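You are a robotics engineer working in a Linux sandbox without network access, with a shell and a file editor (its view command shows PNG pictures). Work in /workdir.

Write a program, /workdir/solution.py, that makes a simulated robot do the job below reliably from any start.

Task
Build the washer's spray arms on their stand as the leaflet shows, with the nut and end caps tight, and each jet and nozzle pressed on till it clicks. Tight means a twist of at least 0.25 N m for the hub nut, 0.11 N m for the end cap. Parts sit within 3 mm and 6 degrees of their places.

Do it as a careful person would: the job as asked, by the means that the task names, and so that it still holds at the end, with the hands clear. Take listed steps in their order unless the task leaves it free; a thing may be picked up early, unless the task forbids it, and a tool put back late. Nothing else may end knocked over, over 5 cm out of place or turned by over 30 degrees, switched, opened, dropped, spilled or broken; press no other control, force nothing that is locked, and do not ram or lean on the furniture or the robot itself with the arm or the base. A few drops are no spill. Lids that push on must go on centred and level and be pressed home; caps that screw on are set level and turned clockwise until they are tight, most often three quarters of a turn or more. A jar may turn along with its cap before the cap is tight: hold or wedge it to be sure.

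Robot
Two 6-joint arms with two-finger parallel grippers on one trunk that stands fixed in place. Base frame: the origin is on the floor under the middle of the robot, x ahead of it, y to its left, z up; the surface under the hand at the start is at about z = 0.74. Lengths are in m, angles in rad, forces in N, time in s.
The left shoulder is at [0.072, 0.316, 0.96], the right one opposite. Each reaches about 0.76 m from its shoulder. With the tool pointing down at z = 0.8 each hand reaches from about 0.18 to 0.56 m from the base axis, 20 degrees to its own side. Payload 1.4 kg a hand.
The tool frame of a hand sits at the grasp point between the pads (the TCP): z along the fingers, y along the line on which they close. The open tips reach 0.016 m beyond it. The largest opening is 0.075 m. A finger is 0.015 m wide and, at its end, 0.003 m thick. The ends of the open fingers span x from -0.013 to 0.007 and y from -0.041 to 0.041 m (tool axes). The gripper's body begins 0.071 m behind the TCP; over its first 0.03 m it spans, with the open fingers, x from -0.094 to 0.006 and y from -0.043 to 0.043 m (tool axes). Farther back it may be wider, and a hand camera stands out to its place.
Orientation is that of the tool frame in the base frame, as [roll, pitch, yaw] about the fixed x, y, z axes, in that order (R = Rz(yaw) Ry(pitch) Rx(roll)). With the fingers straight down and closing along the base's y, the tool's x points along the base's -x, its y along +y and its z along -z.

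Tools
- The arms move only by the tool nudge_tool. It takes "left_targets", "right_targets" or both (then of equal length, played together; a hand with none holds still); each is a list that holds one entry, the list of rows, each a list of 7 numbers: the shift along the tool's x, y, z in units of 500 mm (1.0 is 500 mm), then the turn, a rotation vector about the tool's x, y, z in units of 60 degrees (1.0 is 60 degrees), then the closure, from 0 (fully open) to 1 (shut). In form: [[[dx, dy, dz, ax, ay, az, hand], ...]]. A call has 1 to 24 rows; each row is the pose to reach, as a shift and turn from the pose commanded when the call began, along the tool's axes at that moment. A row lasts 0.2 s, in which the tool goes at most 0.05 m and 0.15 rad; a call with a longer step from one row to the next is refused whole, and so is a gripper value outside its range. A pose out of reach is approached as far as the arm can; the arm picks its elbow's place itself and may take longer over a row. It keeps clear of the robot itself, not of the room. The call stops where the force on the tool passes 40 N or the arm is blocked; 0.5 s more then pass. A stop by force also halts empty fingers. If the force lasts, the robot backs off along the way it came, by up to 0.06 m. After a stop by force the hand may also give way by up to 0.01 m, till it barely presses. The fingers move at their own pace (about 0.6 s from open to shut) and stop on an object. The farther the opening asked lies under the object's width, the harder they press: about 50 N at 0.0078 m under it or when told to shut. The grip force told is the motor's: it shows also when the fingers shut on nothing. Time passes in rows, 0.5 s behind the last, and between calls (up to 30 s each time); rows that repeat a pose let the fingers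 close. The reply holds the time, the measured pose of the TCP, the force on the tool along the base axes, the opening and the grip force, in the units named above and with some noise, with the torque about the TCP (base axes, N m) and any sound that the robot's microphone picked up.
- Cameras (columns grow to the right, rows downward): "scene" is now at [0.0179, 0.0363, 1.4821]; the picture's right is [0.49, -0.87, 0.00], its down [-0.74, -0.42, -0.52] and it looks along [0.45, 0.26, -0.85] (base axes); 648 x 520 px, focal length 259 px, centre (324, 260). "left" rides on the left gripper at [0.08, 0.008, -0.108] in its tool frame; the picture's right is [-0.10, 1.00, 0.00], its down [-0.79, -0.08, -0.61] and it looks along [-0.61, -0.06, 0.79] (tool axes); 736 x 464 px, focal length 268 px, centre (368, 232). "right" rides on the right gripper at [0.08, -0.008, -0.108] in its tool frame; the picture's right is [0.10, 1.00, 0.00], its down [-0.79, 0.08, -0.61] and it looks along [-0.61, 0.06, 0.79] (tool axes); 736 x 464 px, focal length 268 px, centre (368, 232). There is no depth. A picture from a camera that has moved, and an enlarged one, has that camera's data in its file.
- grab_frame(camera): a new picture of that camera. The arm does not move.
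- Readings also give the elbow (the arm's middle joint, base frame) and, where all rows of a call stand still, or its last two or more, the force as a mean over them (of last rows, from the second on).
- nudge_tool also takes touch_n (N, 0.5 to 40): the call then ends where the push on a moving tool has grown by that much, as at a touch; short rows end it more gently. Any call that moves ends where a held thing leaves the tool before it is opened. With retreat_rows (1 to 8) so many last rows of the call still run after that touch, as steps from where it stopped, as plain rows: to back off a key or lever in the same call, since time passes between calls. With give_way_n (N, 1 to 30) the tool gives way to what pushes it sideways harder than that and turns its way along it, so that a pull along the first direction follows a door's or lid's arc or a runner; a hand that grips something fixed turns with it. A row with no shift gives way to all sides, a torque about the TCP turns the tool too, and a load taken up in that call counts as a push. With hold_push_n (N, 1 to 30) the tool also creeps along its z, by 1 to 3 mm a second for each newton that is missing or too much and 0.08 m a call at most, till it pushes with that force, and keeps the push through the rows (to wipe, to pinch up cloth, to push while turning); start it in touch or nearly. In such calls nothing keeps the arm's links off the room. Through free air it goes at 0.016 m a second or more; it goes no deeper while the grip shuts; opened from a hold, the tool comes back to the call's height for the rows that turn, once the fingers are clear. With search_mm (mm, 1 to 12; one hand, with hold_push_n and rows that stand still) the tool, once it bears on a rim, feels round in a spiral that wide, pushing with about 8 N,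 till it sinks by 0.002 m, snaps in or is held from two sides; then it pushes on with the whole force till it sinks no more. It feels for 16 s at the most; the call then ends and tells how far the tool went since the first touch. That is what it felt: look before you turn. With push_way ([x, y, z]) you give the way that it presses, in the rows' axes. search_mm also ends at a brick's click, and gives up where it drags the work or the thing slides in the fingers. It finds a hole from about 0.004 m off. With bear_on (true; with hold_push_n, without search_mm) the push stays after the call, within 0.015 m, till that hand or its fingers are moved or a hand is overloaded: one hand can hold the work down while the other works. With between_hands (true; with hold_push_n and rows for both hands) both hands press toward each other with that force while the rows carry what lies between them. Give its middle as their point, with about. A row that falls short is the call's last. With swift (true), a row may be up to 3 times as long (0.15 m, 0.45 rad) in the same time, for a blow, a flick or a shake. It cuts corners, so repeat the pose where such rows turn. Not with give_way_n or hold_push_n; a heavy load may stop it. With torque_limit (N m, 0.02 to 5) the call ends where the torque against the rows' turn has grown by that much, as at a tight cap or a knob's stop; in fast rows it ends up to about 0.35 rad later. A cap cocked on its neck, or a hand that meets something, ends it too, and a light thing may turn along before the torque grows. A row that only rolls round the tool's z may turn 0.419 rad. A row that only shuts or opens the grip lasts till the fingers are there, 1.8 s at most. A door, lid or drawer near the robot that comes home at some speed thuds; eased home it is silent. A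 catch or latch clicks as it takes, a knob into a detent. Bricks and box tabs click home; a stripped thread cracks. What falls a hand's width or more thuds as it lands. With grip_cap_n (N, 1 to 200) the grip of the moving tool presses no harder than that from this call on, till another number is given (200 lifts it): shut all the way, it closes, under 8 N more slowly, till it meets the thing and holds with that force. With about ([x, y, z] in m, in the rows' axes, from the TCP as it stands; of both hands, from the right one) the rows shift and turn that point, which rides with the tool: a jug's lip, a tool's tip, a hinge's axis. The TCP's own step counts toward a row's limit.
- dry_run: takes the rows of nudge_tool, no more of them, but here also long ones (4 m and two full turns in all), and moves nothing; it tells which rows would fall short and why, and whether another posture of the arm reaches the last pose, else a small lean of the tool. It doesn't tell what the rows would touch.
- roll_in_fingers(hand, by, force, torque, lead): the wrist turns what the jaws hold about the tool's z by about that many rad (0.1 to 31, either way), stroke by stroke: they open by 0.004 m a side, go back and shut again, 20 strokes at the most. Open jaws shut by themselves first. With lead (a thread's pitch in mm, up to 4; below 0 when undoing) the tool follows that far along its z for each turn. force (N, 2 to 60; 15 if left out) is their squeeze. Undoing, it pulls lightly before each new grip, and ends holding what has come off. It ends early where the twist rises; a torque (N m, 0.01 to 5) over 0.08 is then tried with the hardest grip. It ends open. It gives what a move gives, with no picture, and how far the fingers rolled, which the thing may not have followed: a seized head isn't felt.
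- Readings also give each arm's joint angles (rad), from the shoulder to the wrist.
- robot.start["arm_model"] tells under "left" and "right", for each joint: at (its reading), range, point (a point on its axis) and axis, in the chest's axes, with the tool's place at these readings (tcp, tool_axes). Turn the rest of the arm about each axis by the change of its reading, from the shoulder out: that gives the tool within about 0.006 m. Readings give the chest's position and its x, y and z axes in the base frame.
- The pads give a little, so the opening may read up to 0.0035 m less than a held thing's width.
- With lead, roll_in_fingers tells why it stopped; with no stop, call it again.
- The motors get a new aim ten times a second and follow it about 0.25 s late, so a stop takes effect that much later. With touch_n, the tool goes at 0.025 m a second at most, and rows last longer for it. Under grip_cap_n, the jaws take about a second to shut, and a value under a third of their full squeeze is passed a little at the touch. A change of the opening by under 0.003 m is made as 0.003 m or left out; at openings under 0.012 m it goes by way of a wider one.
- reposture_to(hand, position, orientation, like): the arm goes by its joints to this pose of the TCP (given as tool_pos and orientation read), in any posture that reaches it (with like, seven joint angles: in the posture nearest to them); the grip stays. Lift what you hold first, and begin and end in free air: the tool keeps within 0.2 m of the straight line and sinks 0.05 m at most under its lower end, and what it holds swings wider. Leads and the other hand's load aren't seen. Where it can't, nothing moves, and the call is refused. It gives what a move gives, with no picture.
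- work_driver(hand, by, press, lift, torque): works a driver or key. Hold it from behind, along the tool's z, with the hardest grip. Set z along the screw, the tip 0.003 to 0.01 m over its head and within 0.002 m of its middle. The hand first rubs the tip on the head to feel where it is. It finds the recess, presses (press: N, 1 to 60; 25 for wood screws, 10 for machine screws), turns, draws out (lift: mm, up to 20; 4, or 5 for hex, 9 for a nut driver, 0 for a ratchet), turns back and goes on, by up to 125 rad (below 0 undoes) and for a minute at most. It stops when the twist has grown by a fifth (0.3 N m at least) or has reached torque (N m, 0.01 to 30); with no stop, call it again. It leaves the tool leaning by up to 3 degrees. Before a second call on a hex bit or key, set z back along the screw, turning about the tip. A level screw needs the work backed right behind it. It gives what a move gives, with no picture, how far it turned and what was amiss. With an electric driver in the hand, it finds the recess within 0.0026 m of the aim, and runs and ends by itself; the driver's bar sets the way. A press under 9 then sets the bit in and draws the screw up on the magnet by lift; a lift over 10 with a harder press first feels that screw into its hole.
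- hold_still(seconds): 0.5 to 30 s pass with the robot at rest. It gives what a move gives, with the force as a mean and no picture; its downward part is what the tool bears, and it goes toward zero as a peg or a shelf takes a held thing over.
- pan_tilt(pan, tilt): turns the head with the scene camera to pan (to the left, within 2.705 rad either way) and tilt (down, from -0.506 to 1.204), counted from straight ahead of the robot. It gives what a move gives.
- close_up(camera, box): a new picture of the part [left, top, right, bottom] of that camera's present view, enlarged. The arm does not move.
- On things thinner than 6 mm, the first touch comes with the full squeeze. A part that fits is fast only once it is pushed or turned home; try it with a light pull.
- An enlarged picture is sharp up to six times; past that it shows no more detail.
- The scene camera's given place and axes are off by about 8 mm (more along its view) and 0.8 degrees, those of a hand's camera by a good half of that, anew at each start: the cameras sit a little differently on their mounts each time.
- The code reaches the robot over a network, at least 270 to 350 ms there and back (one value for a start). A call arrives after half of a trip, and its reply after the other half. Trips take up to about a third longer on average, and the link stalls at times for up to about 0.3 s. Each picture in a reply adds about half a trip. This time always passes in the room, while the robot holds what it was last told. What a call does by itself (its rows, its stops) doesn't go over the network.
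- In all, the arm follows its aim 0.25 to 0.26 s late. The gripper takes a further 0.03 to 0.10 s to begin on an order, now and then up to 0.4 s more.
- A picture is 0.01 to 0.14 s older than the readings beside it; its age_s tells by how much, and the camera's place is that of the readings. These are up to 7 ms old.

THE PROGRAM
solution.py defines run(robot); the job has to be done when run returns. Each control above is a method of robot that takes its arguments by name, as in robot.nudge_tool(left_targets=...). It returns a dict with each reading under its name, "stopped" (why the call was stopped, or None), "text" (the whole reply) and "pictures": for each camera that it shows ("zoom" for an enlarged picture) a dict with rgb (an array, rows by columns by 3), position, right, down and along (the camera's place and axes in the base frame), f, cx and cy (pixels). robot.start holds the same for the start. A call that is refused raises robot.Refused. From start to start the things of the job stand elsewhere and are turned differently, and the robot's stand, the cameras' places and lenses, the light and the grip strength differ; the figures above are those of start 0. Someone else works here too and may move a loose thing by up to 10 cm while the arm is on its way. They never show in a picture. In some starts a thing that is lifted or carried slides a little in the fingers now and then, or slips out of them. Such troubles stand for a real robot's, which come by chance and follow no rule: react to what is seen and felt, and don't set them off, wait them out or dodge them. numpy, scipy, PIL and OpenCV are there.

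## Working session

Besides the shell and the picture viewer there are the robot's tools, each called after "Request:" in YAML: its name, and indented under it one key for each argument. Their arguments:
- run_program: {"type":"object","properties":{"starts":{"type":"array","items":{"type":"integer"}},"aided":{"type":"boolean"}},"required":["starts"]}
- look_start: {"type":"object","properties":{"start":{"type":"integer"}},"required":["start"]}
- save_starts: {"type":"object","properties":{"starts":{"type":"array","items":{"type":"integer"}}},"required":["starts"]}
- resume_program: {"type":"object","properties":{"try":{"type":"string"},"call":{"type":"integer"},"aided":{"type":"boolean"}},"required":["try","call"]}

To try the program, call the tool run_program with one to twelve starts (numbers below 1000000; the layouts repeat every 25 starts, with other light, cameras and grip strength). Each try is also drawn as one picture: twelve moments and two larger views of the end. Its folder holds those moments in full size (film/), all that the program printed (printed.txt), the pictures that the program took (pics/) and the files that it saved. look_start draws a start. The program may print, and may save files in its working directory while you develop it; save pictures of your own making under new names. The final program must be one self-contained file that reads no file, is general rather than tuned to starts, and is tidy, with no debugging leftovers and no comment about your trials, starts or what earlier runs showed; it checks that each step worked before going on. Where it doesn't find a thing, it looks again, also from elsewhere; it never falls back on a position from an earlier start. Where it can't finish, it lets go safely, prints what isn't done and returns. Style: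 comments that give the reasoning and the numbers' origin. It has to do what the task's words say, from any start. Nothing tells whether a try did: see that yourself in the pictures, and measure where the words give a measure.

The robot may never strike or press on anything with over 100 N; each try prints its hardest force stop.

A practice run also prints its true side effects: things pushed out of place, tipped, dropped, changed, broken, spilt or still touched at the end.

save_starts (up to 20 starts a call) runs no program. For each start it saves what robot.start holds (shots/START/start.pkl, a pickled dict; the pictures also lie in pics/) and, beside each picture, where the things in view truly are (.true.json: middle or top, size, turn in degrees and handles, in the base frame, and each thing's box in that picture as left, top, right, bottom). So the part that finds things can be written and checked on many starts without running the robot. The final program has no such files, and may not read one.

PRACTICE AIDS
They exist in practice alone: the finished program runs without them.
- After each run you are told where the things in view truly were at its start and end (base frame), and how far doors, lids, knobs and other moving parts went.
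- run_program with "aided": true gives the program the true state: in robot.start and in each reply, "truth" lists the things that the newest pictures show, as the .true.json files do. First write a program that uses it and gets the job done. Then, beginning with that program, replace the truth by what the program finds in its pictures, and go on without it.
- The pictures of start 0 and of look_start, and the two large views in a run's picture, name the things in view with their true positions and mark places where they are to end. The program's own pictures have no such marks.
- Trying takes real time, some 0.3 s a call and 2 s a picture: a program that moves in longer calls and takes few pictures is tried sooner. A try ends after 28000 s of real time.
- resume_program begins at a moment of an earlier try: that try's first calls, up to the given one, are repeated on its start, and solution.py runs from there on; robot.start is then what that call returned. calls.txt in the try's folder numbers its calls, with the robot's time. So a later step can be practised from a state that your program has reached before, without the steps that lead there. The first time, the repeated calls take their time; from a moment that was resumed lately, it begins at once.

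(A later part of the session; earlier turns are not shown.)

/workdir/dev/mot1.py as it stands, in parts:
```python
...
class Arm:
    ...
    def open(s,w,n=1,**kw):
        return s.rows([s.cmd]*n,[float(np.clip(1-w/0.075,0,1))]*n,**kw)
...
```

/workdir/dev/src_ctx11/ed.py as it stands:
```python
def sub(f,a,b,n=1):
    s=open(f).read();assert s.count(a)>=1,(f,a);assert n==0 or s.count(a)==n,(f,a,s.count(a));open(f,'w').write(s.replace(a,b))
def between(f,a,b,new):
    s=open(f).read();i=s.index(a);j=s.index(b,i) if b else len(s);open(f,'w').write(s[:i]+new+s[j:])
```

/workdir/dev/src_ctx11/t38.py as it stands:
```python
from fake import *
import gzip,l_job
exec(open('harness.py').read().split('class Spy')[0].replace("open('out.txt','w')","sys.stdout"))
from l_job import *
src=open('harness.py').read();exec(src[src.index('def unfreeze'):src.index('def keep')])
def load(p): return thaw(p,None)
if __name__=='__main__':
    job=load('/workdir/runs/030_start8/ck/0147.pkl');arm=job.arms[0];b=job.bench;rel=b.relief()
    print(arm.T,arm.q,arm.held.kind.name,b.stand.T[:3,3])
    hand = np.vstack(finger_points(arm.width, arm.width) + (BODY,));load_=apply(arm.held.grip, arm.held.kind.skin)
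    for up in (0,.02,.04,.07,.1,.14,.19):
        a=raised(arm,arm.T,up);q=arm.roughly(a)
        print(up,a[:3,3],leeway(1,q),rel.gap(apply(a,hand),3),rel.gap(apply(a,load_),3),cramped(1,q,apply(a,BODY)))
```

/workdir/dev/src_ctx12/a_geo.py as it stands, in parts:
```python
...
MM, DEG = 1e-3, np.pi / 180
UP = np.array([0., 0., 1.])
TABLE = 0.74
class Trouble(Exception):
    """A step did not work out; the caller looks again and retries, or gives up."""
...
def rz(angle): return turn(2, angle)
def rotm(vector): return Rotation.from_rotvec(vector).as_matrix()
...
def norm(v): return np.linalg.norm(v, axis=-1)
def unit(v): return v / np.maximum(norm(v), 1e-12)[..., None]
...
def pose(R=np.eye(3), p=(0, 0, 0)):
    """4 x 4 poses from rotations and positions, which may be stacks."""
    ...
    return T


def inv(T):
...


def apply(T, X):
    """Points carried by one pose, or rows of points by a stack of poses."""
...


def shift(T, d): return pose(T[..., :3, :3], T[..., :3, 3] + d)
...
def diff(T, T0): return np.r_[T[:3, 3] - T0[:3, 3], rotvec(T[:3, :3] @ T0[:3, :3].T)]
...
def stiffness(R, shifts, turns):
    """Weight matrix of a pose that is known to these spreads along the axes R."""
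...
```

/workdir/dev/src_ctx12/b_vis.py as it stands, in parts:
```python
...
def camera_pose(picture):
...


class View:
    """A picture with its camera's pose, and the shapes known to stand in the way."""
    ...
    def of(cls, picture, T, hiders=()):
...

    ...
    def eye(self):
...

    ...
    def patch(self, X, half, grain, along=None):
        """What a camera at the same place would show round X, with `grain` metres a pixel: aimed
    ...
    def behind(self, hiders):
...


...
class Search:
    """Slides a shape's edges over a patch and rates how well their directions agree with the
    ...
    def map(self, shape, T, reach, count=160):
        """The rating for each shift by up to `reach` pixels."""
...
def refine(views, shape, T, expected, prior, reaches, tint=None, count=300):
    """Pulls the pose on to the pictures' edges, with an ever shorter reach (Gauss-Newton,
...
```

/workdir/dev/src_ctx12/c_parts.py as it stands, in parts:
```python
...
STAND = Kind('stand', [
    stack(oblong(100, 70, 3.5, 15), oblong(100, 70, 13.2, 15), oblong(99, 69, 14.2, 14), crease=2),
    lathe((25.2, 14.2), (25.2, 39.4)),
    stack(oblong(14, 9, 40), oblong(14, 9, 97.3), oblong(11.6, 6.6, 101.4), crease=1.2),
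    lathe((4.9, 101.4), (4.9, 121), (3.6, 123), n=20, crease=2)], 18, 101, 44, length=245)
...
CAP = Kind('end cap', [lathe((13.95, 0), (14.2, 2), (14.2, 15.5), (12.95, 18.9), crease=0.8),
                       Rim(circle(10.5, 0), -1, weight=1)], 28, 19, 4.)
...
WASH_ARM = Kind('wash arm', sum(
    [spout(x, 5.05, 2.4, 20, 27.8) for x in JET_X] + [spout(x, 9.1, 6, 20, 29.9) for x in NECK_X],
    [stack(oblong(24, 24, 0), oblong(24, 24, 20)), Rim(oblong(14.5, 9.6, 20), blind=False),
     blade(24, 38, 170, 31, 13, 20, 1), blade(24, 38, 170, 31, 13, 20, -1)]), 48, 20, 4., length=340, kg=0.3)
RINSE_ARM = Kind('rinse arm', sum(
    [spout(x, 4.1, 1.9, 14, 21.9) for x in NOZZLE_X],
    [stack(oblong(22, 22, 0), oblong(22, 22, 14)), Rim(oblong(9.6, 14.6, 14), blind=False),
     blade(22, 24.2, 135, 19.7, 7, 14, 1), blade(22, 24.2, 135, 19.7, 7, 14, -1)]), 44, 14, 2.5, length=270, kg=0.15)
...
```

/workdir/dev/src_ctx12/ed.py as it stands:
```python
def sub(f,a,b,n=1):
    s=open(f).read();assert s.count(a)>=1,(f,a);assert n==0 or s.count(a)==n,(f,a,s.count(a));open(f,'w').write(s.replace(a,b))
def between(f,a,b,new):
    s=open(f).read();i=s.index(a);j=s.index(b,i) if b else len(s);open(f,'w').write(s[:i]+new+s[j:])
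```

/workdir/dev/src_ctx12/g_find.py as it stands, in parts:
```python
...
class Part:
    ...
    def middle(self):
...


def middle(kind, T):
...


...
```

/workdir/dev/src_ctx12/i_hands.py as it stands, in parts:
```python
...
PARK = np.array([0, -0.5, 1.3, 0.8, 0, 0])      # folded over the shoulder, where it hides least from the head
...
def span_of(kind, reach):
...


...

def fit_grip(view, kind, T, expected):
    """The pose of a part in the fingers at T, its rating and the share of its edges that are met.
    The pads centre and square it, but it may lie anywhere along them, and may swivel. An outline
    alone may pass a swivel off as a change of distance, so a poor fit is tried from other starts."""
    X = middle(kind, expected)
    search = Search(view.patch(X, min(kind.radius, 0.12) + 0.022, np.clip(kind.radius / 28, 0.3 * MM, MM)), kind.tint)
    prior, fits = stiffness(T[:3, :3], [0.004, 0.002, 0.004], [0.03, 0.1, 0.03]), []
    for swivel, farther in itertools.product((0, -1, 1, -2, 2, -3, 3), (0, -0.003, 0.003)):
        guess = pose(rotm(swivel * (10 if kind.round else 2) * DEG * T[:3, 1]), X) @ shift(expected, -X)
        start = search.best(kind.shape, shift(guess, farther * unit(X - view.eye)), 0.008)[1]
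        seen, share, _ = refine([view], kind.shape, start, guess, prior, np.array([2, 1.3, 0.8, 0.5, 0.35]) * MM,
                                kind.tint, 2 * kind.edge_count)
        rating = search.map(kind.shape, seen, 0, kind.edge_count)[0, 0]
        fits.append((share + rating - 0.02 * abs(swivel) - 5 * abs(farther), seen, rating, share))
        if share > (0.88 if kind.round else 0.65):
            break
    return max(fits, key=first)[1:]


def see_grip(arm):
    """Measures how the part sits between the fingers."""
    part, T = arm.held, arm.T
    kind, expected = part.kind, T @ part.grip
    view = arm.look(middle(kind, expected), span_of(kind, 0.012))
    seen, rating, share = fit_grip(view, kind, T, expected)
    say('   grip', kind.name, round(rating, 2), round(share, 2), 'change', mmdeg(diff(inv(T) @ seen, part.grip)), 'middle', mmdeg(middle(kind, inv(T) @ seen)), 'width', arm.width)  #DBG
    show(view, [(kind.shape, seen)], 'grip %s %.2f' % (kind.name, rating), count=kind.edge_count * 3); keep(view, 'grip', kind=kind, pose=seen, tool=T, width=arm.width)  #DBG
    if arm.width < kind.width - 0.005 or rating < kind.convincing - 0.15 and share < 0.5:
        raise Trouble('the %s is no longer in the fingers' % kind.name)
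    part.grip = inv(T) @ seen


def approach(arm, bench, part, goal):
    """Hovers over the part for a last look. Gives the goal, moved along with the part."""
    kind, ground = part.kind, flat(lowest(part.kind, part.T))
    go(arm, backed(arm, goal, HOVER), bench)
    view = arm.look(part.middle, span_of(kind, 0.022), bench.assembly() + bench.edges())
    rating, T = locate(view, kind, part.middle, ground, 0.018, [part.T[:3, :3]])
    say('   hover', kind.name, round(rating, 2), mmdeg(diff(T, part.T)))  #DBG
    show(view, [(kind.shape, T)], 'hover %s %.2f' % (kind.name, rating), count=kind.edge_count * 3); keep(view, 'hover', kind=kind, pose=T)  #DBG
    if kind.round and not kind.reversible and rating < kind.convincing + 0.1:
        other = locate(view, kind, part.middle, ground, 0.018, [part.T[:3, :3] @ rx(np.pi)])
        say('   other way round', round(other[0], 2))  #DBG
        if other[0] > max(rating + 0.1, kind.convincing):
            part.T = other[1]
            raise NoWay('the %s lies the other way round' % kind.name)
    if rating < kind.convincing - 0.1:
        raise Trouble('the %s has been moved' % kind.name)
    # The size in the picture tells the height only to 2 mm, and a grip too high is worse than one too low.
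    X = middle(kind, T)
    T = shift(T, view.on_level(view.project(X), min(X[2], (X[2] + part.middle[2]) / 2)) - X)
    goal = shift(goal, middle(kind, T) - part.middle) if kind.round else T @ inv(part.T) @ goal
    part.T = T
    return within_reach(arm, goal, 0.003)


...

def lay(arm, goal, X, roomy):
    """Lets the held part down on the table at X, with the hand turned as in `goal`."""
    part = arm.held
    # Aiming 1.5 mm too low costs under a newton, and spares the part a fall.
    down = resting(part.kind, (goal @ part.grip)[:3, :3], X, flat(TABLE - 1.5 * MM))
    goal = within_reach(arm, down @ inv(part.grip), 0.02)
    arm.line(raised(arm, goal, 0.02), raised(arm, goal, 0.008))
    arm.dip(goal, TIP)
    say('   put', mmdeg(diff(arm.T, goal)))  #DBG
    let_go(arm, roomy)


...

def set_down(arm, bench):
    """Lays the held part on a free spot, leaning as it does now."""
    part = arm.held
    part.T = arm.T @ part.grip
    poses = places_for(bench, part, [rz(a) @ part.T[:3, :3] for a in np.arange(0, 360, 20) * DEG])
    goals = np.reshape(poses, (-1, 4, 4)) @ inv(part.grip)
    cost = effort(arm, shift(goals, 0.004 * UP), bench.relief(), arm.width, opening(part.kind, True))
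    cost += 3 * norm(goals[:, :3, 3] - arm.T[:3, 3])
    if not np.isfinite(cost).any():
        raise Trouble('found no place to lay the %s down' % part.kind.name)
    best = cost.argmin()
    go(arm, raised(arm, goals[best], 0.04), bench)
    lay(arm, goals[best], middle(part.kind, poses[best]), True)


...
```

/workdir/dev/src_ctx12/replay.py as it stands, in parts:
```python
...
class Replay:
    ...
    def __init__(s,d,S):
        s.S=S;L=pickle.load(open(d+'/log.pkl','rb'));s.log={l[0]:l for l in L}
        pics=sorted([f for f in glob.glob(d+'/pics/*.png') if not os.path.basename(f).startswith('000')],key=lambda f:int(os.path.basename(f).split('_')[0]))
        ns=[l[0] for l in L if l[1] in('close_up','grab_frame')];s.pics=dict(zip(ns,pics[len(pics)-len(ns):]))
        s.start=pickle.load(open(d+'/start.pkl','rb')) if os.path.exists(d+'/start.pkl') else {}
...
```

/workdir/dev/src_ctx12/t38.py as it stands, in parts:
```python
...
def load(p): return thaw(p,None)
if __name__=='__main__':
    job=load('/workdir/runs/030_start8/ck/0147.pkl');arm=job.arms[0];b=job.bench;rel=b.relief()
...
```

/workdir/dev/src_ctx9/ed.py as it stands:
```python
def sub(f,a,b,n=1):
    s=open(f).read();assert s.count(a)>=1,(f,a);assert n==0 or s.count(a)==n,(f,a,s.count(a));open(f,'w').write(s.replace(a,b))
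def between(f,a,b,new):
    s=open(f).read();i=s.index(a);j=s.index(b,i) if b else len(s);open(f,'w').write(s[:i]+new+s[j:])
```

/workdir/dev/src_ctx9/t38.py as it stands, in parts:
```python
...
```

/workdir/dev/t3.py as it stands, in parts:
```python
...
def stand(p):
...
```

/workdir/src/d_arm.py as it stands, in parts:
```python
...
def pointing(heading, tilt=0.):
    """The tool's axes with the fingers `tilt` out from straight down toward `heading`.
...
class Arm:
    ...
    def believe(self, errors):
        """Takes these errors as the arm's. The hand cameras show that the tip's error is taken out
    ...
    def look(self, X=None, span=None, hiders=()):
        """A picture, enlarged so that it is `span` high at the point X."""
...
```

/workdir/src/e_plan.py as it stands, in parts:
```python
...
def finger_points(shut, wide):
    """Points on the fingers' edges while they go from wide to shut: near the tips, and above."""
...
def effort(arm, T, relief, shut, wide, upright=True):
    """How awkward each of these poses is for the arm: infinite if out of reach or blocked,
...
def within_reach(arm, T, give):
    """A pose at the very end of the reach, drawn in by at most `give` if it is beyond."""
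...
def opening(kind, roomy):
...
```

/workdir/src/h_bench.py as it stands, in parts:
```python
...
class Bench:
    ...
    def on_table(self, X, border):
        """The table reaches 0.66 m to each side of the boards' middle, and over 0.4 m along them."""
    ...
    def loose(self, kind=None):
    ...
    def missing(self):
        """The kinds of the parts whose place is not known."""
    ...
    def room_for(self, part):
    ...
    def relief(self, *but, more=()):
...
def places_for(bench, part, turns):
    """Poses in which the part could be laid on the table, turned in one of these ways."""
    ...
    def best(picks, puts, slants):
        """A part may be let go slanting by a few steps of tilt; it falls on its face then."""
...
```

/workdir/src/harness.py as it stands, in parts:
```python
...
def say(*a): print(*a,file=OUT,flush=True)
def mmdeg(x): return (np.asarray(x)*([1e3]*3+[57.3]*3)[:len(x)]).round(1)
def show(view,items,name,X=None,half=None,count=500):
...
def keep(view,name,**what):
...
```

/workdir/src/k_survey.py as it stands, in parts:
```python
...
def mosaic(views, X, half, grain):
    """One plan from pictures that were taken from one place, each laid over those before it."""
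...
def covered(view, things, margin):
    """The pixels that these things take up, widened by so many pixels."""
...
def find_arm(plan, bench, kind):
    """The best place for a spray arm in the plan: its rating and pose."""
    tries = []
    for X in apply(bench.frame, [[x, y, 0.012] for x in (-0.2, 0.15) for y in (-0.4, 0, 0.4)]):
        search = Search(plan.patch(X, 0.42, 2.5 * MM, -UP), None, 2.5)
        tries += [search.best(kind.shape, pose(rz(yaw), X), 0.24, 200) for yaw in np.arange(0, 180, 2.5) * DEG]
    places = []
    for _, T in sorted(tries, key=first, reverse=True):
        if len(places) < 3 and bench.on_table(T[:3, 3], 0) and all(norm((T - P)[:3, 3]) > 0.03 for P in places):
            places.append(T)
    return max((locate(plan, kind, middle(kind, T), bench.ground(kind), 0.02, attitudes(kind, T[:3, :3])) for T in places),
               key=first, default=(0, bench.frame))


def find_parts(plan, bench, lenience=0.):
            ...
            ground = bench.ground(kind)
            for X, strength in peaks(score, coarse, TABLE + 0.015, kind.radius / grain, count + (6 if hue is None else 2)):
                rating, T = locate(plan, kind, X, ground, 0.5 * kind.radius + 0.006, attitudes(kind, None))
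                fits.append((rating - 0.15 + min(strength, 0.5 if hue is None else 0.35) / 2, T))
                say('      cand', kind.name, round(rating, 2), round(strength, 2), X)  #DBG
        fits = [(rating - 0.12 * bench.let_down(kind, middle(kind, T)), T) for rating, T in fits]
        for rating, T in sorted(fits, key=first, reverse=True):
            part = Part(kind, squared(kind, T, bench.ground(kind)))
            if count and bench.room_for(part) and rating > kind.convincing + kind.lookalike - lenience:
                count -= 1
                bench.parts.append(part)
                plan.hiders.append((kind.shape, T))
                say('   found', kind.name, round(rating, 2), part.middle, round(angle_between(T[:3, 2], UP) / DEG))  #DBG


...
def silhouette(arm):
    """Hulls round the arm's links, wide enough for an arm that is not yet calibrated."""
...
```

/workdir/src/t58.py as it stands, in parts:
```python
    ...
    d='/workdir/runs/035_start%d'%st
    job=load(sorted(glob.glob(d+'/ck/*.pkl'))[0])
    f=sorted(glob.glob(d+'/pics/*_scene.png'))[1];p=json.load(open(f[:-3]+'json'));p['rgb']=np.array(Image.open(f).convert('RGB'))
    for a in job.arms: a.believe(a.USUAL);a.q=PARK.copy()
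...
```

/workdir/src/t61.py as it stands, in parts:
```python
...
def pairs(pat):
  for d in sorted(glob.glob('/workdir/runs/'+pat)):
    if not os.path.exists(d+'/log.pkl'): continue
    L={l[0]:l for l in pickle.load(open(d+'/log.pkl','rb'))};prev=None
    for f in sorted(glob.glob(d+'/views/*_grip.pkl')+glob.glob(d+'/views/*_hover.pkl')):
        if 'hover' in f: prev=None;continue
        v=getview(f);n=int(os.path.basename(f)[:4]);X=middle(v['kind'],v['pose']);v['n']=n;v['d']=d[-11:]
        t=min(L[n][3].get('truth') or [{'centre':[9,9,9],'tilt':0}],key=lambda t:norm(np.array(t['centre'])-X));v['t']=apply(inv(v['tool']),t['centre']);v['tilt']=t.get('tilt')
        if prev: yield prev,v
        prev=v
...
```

```bash
cd /workdir/src && cat > /tmp/e.py <<'E'
from ed import *
between('i_hands.py','def fit_grip(','def approach(','''def fit_grip(view, kind, T, expected, trust):
    """The pose of a part in the fingers at T, its rating and the share of its edges that are met.
    The pads centre and square it, but it may lie anywhere along them, and may swivel. An outline
    alone may pass a swivel off as a change of distance, so a poor fit is tried from other starts,
    and has to beat the expected pose by `trust`."""
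    X = middle(kind, expected)
    search = Search(view.patch(X, min(kind.radius, 0.12) + 0.022, np.clip(kind.radius / 28, 0.3 * MM, MM)), kind.tint)

    def fit(start, guess, prior, reaches, bonus):
        seen, share, _ = refine([view], kind.shape, start, guess, prior, np.array(reaches) * MM, kind.tint, 2 * kind.edge_count)
        rating = search.map(kind.shape, seen, 0, kind.edge_count)[0, 0]
        return share + rating + bonus, seen, rating, share

    fits = [fit(expected, expected, stiffness(np.eye(3), 0.0001, 0.002), [0.5, 0.35], trust)]
    prior = stiffness(T[:3, :3], [0.004, 0.002, 0.004], [0.03, 0.1, 0.03])
    for swivel, farther in itertools.product((0, -1, 1, -2, 2, -3, 3), (0, -0.003, 0.003)):
        guess = pose(rotm(swivel * (10 if kind.round else 2) * DEG * T[:3, 1]), X) @ shift(expected, -X)
        start = search.best(kind.shape, shift(guess, farther * unit(X - view.eye)), 0.008)[1]
        fits.append(fit(start, guess, prior, [2, 1.3, 0.8, 0.5, 0.35], -0.02 * abs(swivel) - 5 * abs(farther)))
        if fits[-1][3] > (0.88 if kind.round else 0.65):
            break
    return max(fits, key=first)[1:]


def see_grip(arm, trust=0.15):
    """Measures how the part sits between the fingers. Once that is known it seldom changes, while
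    the light does; a part that has truly slid fits its old pose worse by 0.4 or more."""
    part, T = arm.held, arm.T
    kind, expected = part.kind, T @ part.grip
    view = arm.look(middle(kind, expected), span_of(kind, 0.012))
    seen, rating, share = fit_grip(view, kind, T, expected, trust)
    say('   grip', kind.name, round(rating, 2), round(share, 2), 'change', mmdeg(diff(inv(T) @ seen, part.grip)), 'middle', mmdeg(middle(kind, inv(T) @ seen)), 'width', arm.width)  #DBG
    show(view, [(kind.shape, seen)], 'grip %s %.2f' % (kind.name, rating), count=kind.edge_count * 3); keep(view, 'grip', kind=kind, pose=seen, tool=T, width=arm.width)  #DBG
    if arm.width < kind.width - 0.005 or rating < kind.convincing - 0.15 and share < 0.5:
        raise Trouble('the %s is no longer in the fingers' % kind.name)
    part.grip = inv(T) @ seen


''')
sub('l_job.py',"            see_grip(arm)\n            if T is None","            see_grip(arm, 0)\n            if T is None")
sub('i_hands.py','''def lay(arm, goal, X, roomy):''','''def off_table(arm, T):
    """Poses raised as far as it takes to keep the fingertips from digging into the table."""
    low = apply(T, finger_points(arm.width, arm.width)[0])[..., 2].min(-1, keepdims=True)
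    return shift(T, np.maximum(TABLE - 2 * MM - low, 0) * UP)


def lay(arm, goal, X, roomy):''')
sub('i_hands.py',"goal = within_reach(arm, down @ inv(part.grip), 0.02)","goal = within_reach(arm, off_table(arm, down @ inv(part.grip)), 0.02)")
between('i_hands.py','def set_down(','    if not np.isfinite(cost).any():','''def set_down(arm, bench):
    """Lays the held part on a free spot, leaning as it does now, or else with the hand upright."""
    part = arm.held
    part.T = arm.T @ part.grip
    leans = (part.T[:3, :3], pointing(0) @ part.grip[:3, :3])
    poses = np.reshape(places_for(bench, part, [rz(a) @ R for R in leans for a in np.arange(0, 360, 20) * DEG]), (-1, 4, 4))
    goals = off_table(arm, poses @ inv(part.grip))
    cost = effort(arm, shift(goals, 0.004 * UP), bench.relief(), arm.width, opening(part.kind, True))
    cost += 3 * norm(goals[:, :3, 3] - arm.T[:3, 3]) + 20 * norm(poses[:, 2, :3] - part.T[2, :3])
''')
E
grep -n "def between" -A8 ed.py; PYTHONPATH=. python /tmp/e.py; sed -n '/^def set_down/,/^def hand_poses/p' i_hands.py; sed -n '/^def shift/,/^def diff/p;/^def apply/,/^def /p' a_geo.py
cat > t62.py <<'E'
from t38 import *
job=load('/workdir/runs/036_start39/ck/0540.pkl');arm=job.arms[0]
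arm.follow=lambda path,rest=2,**k:setattr(arm,'q',np.array(path[-1])) or True
arm.rows=lambda *a,**k:True
set_down(arm,job.bench);print(arm.T,job.bench.loose(CAP)[0].middle,job.bench.loose(CAP)[1].middle)
E
python t62.py
```

```text
3:def between(f,a,b,new):
4-    s=open(f).read();i=s.index(a);j=s.index(b,i) if b else len(s);open(f,'w').write(s[:i]+new+s[j:])
def set_down(arm, bench):
    """Lays the held part on a free spot, leaning as it does now, or else with the hand upright."""
    part = arm.held
    part.T = arm.T @ part.grip
    leans = (part.T[:3, :3], pointing(0) @ part.grip[:3, :3])
    poses = np.reshape(places_for(bench, part, [rz(a) @ R for R in leans for a in np.arange(0, 360, 20) * DEG]), (-1, 4, 4))
    goals = off_table(arm, poses @ inv(part.grip))
    cost = effort(arm, shift(goals, 0.004 * UP), bench.relief(), arm.width, opening(part.kind, True))
    cost += 3 * norm(goals[:, :3, 3] - arm.T[:3, 3]) + 20 * norm(poses[:, 2, :3] - part.T[2, :3])
    if not np.isfinite(cost).any():
        raise Trouble('found no place to lay the %s down' % part.kind.name)
    best = cost.argmin()
    go(arm, raised(arm, goals[best], 0.04), bench)
    lay(arm, goals[best], middle(part.kind, poses[best]), True)


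def hand_poses(arm, X, rolls):
def apply(T, X):
    """Points carried by one pose, or rows of points by a stack of poses."""
    origin = T[:3, 3] if T.ndim == 2 else T[..., None, :3, 3]
    return np.asarray(X) @ np.swapaxes(T[..., :3, :3], -1, -2) + origin


def shift(T, d): return pose(T[..., :3, :3], T[..., :3, 3] + d)
def shift(T, d): return pose(T[..., :3, :3], T[..., :3, 3] + d)
def moved(T, x): return pose(rotm(x[3:]) @ T[:3, :3], T[:3, 3] + x[:3])
def diff(T, T0): return np.r_[T[:3, 3] - T0[:3, 3], rotvec(T[:3, :3] @ T0[:3, :3].T)]
      dip 7.4 -> [-2.7  4.9  0.1] [6.0, -6.1, -3.7]
   put [-2.5  4.6 -0.1  1.3  0.7  0.1]
[[-0.1294  0.9892 -0.0688  0.2573]
 [ 0.8561  0.1464  0.4957  0.0407]
 [ 0.5004  0.0052 -0.8658  0.796 ]
 [ 0.      0.      0.      1.    ]] [0.4766 0.4665 0.7575] [0.2575 0.0446 0.7566]
```

```bash
cd /workdir/src && cat > t63.py <<'E'
from t38 import *
import json,glob,os
from PIL import Image
builtins.say=lambda *a:None
def pic(f):
    p=json.load(open(f[:-3]+'json'));p['rgb']=np.array(Image.open(f).convert('RGB'));return p
def firstplan(d):
    job=load(sorted(glob.glob(d+'/ck/*.pkl'))[0]);fs=sorted(glob.glob(d+'/pics/*.png'));i=[k for k,f in enumerate(fs) if f.endswith('scene.png') and '/000_' not in f][0]
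    for a in job.arms: a.believe(a.USUAL);a.q=PARK.copy()
    views=[]
    for f in fs[i:i+7]:
        p=pic(f);v=View.of(p,camera_pose(p)@job.head.error);v.valid[covered(v,[silhouette(a) for a in job.arms],0)]=0;views.append(v)
    L=pickle.load(open(d+'/log.pkl','rb'));tr={}
    for l in L[:12]:
        for t in l[3].get('truth') or (): tr[t['name']]=t
    return job.bench,mosaic(views,job.bench.frame[:3,3]+.015*UP,.7,MM),tr
if __name__=='__main__':
  for d in sorted(glob.glob('/workdir/runs/03[56]_start*')):
    b,plan,tr=firstplan(d);b.parts=[p for p in b.parts if p.kind is WASH_ARM];out=[]
    for kind in (WASH_ARM,RINSE_ARM):
        pl=plan.behind(b.fixtures+[(STAND.shape[1:],b.stand.T)]+[(p.kind.shape,p.T) for p in b.parts if kind is RINSE_ARM]);tries=[];t0=time.time()
        for X in apply(b.frame,[[x,y,.012] for x in(-.2,.15) for y in(-.4,0,.4)]):
            s=Search(pl.patch(X,.42,2.5*MM,-UP),None,2.5);tries+=[s.best(kind.shape,pose(rz(yaw),X),.24,200) for yaw in np.arange(0,180,2.5)*DEG]
        places=[]
        for r,T in sorted(tries,key=first,reverse=True):
            if len(places)<30 and b.on_table(T[:3,3],0) and all(norm((T-P)[:3,3])>.03 for _,P in places): places.append((r,T))
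        k=[i for i,(r,T) in enumerate(places) if norm((T[:3,3]-tr[kind.name]['centre'])[:2])<.03]
        out.append('%s rank %s r %.2f others %s %.0fs'%(kind.name,k[:1],places[k[0]][0] if k else 0,[round(float(p[0]),2) for i,p in enumerate(places[:4]) if i not in k[:1]],time.time()-t0))
    print(d[-11:],*out,flush=True)
E
time python t63.py
```

```text
035_start10 wash arm rank [0] r 0.51 others [0.36, 0.33, 0.31] 3s rinse arm rank [0] r 0.47 others [0.32, 0.31, 0.31] 3s
035_start11 wash arm rank [0] r 0.59 others [0.38, 0.37, 0.34] 3s rinse arm rank [0] r 0.62 others [0.35, 0.32, 0.32] 3s
035_start12 wash arm rank [0] r 0.53 others [0.39, 0.31, 0.31] 3s rinse arm rank [0] r 0.41 others [0.3, 0.29, 0.28] 3s
035_start15 wash arm rank [0] r 0.51 others [0.37, 0.31, 0.31] 3s rinse arm rank [0] r 0.54 others [0.33, 0.32, 0.31] 3s
035_start16 wash arm rank [0] r 0.55 others [0.42, 0.33, 0.31] 3s rinse arm rank [0] r 0.65 others [0.32, 0.31, 0.3] 3s
/035_start6 wash arm rank [2] r 0.70 others [0.73, 0.71, 0.69] 3s rinse arm rank [6] r 0.58 others [0.61, 0.61, 0.6, 0.6] 3s
/035_start7 wash arm rank [0] r 0.57 others [0.32, 0.29, 0.29] 3s rinse arm rank [0] r 0.47 others [0.34, 0.32, 0.32] 3s
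/035_start9 wash arm rank [0] r 0.56 others [0.4, 0.33, 0.31] 3s rinse arm rank [0] r 0.50 others [0.34, 0.33, 0.28] 3s
036_start10 wash arm rank [0] r 0.51 others [0.37, 0.33, 0.31] 3s rinse arm rank [0] r 0.47 others [0.32, 0.32, 0.31] 3s
036_start17 wash arm rank [0] r 0.55 others [0.37, 0.35, 0.34] 3s rinse arm rank [0] r 0.45 others [0.33, 0.32, 0.31] 3s
036_start18 wash arm rank [0] r 0.51 others [0.37, 0.33, 0.33] 3s rinse arm rank [0] r 0.61 others [0.33, 0.32, 0.29] 3s
036_start19 wash arm rank [0] r 0.60 others [0.44, 0.37, 0.32] 3s rinse arm rank [0] r 0.52 others [0.32, 0.3, 0.3] 3s
036_start31 wash arm rank [8] r 0.62 others [0.75, 0.72, 0.71, 0.67] 2s rinse arm rank [0] r 0.62 others [0.58, 0.56, 0.55] 3s
036_start33 wash arm rank [0] r 0.59 others [0.34, 0.31, 0.3] 3s rinse arm rank [0] r 0.44 others [0.41, 0.33, 0.3] 3s
036_start39 wash arm rank [0] r 0.54 others [0.36, 0.31, 0.31] 3s rinse arm rank [0] r 0.58 others [0.38, 0.36, 0.3] 3s
/036_start6 wash arm rank [0] r 0.66 others [0.65, 0.65, 0.65] 2s rinse arm rank [11] r 0.57 others [0.68, 0.67, 0.65, 0.64] 3s
real	1m40.443s
user	1m38.968s
sys	0m0.988s
```

```bash
cd /workdir/src && cat > /tmp/e.py <<'E'
from ed import *
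sub('k_survey.py',"""        search = Search(plan.patch(X, 0.42, 2.5 * MM, -UP), None, 2.5)
""","""        tile = plan.patch(X, 0.42, 2.5 * MM, -UP)
        tile.valid[covered(tile, tile.hiders, 1)] = 0
        search = Search(tile, None, 2.5)
        # What is hidden is now blank in the picture; the shape has to slide over it whole.
        tile.hiders, tile.valid[:] = [], 1
""")
sub('k_survey.py',"if len(places) < 3 and","if len(places) < 4 and")
sub('k_survey.py',"""            if count and bench.room_for(part) and rating""","""            # From its side, a cap has the size and the darkness of the hole in an arm's hub.
            doubtful = kind is CAP and abs(T[2, 2]) < 0.7 and not all(k.round for k in bench.missing())
            if count and not doubtful and bench.room_for(part) and rating""")
s=open('t63.py').read().replace("s=Search(pl.patch(X,.42,2.5*MM,-UP),None,2.5);","tile=pl.patch(X,.42,2.5*MM,-UP);tile.valid[covered(tile,tile.hiders,1)]=0;s=Search(tile,None,2.5);tile.hiders,tile.valid[:]=[],1;");open('t63.py','w').write(s)
E
PYTHONPATH=. python /tmp/e.py; python t63.py | cut -c1-150;  n=$(grep -n "seat 11" /workdir/runs/036_start31/out.txt | cut -d: -f1); sed -n "$n,\$p" /workdir/runs/036_start31/out.txt | grep "cand jet" | awk '$3>0.5' | sort | uniq | cut -c1-70 | sort -k3 -n -r | head -12; ls /workdir/runs/036_start31/dbg | grep bench | tr '\n' ' ' | cut -c1-700; grep -n "found jet" /workdir/runs/036_start31/out.txt | head -8
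```

```text
035_start10 wash arm rank [0] r 0.51 others [0.28, 0.27, 0.26] 3s rinse arm rank [0] r 0.47 others [0.26, 0.23, 0.23] 2s
035_start11 wash arm rank [0] r 0.54 others [0.32, 0.29, 0.29] 3s rinse arm rank [0] r 0.55 others [0.24, 0.24, 0.23] 3s
035_start12 wash arm rank [0] r 0.51 others [0.31, 0.26, 0.26] 3s rinse arm rank [0] r 0.37 others [0.27, 0.25, 0.24] 3s
035_start15 wash arm rank [0] r 0.51 others [0.28, 0.27, 0.26] 3s rinse arm rank [0] r 0.51 others [0.24, 0.23, 0.22] 3s
035_start16 wash arm rank [0] r 0.55 others [0.3, 0.28, 0.27] 3s rinse arm rank [0] r 0.48 others [0.27, 0.24, 0.24] 2s
/035_start6 wash arm rank [0] r 0.45 others [0.26, 0.26, 0.26] 3s rinse arm rank [0] r 0.54 others [0.25, 0.23, 0.22] 3s
/035_start7 wash arm rank [0] r 0.57 others [0.3, 0.28, 0.28] 3s rinse arm rank [0] r 0.47 others [0.29, 0.25, 0.23] 2s
/035_start9 wash arm rank [0] r 0.56 others [0.31, 0.27, 0.26] 3s rinse arm rank [0] r 0.50 others [0.27, 0.26, 0.23] 2s
036_start10 wash arm rank [0] r 0.51 others [0.28, 0.27, 0.26] 3s rinse arm rank [0] r 0.47 others [0.26, 0.23, 0.23] 3s
036_start17 wash arm rank [0] r 0.55 others [0.29, 0.27, 0.26] 3s rinse arm rank [0] r 0.44 others [0.26, 0.24, 0.23] 2s
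036_start18 wash arm rank [0] r 0.51 others [0.31, 0.28, 0.27] 3s rinse arm rank [0] r 0.52 others [0.26, 0.24, 0.23] 2s
036_start19 wash arm rank [0] r 0.60 others [0.35, 0.3, 0.28] 3s rinse arm rank [0] r 0.50 others [0.25, 0.24, 0.23] 2s
036_start31 wash arm rank [0] r 0.42 others [0.27, 0.26, 0.25] 3s rinse arm rank [0] r 0.53 others [0.24, 0.24, 0.23] 3s
036_start33 wash arm rank [0] r 0.49 others [0.28, 0.27, 0.26] 3s rinse arm rank [0] r 0.44 others [0.26, 0.25, 0.24] 2s
036_start39 wash arm rank [0] r 0.54 others [0.27, 0.27, 0.27] 3s rinse arm rank [0] r 0.50 others [0.24, 0.23, 0.22] 2s
/036_start6 wash arm rank [0] r 0.45 others [0.28, 0.27, 0.26] 3s rinse arm rank [0] r 0.55 others [0.24, 0.23, 0.23] 3s
      cand jet 0.61 0.03 [-0.0351  0.628   0.755 ]
      cand jet 0.61 0.01 [-0.0345  0.6311  0.755 ]
      cand jet 0.59 0.01 [-0.0351  0.6279  0.755 ]
      cand jet 0.56 0.02 [-0.0334  0.6291  0.755 ]
      cand jet 0.53 0.01 [1.0069 0.3417 0.755 ]
      cand jet 0.52 0.02 [0.0495 0.7156 0.755 ]
0011_001_bench.jpg 0073_002_bench.jpg 0076_003_bench.jpg 0078_004_bench.jpg 0081_005_bench.jpg 0083_006_bench.jpg 0086_007_bench.jpg 0088_008_bench.jpg 0090_009_bench.jpg 0092_010_bench.jpg 0094_011_bench.jpg 0099_012_bench.jpg 0691_261_bench.jpg 0694_262_bench.jpg 0696_263_bench.jpg 0699_264_bench.jpg 0701_265_bench.jpg 0704_266_bench.jpg 0706_267_bench.jpg 0708_268_bench.jpg 0711_269_bench.jpg 0713_270_bench.jpg 0718_271_bench.jpg 0727_272_bench.jpg 0733_279_bench.jpg 0736_280_bench.jpg 0738_281_bench.jpg 0741_282_bench.jpg 0743_283_bench.jpg 0746_284_bench.jpg 0748_285_bench.jpg 0750_286_bench.jpg 0753_287_bench.jpg 0755_288_bench.jpg 0760_289_bench.jpg 0769_290_bench.jpg 0775_297_bench.j
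26:   found jet 0.89 [0.1118 0.6073 0.757 ] 5
27:   found jet 0.87 [0.099  0.7366 0.757 ] 3
28:   found jet 0.86 [0.1865 0.68   0.757 ] 2
```

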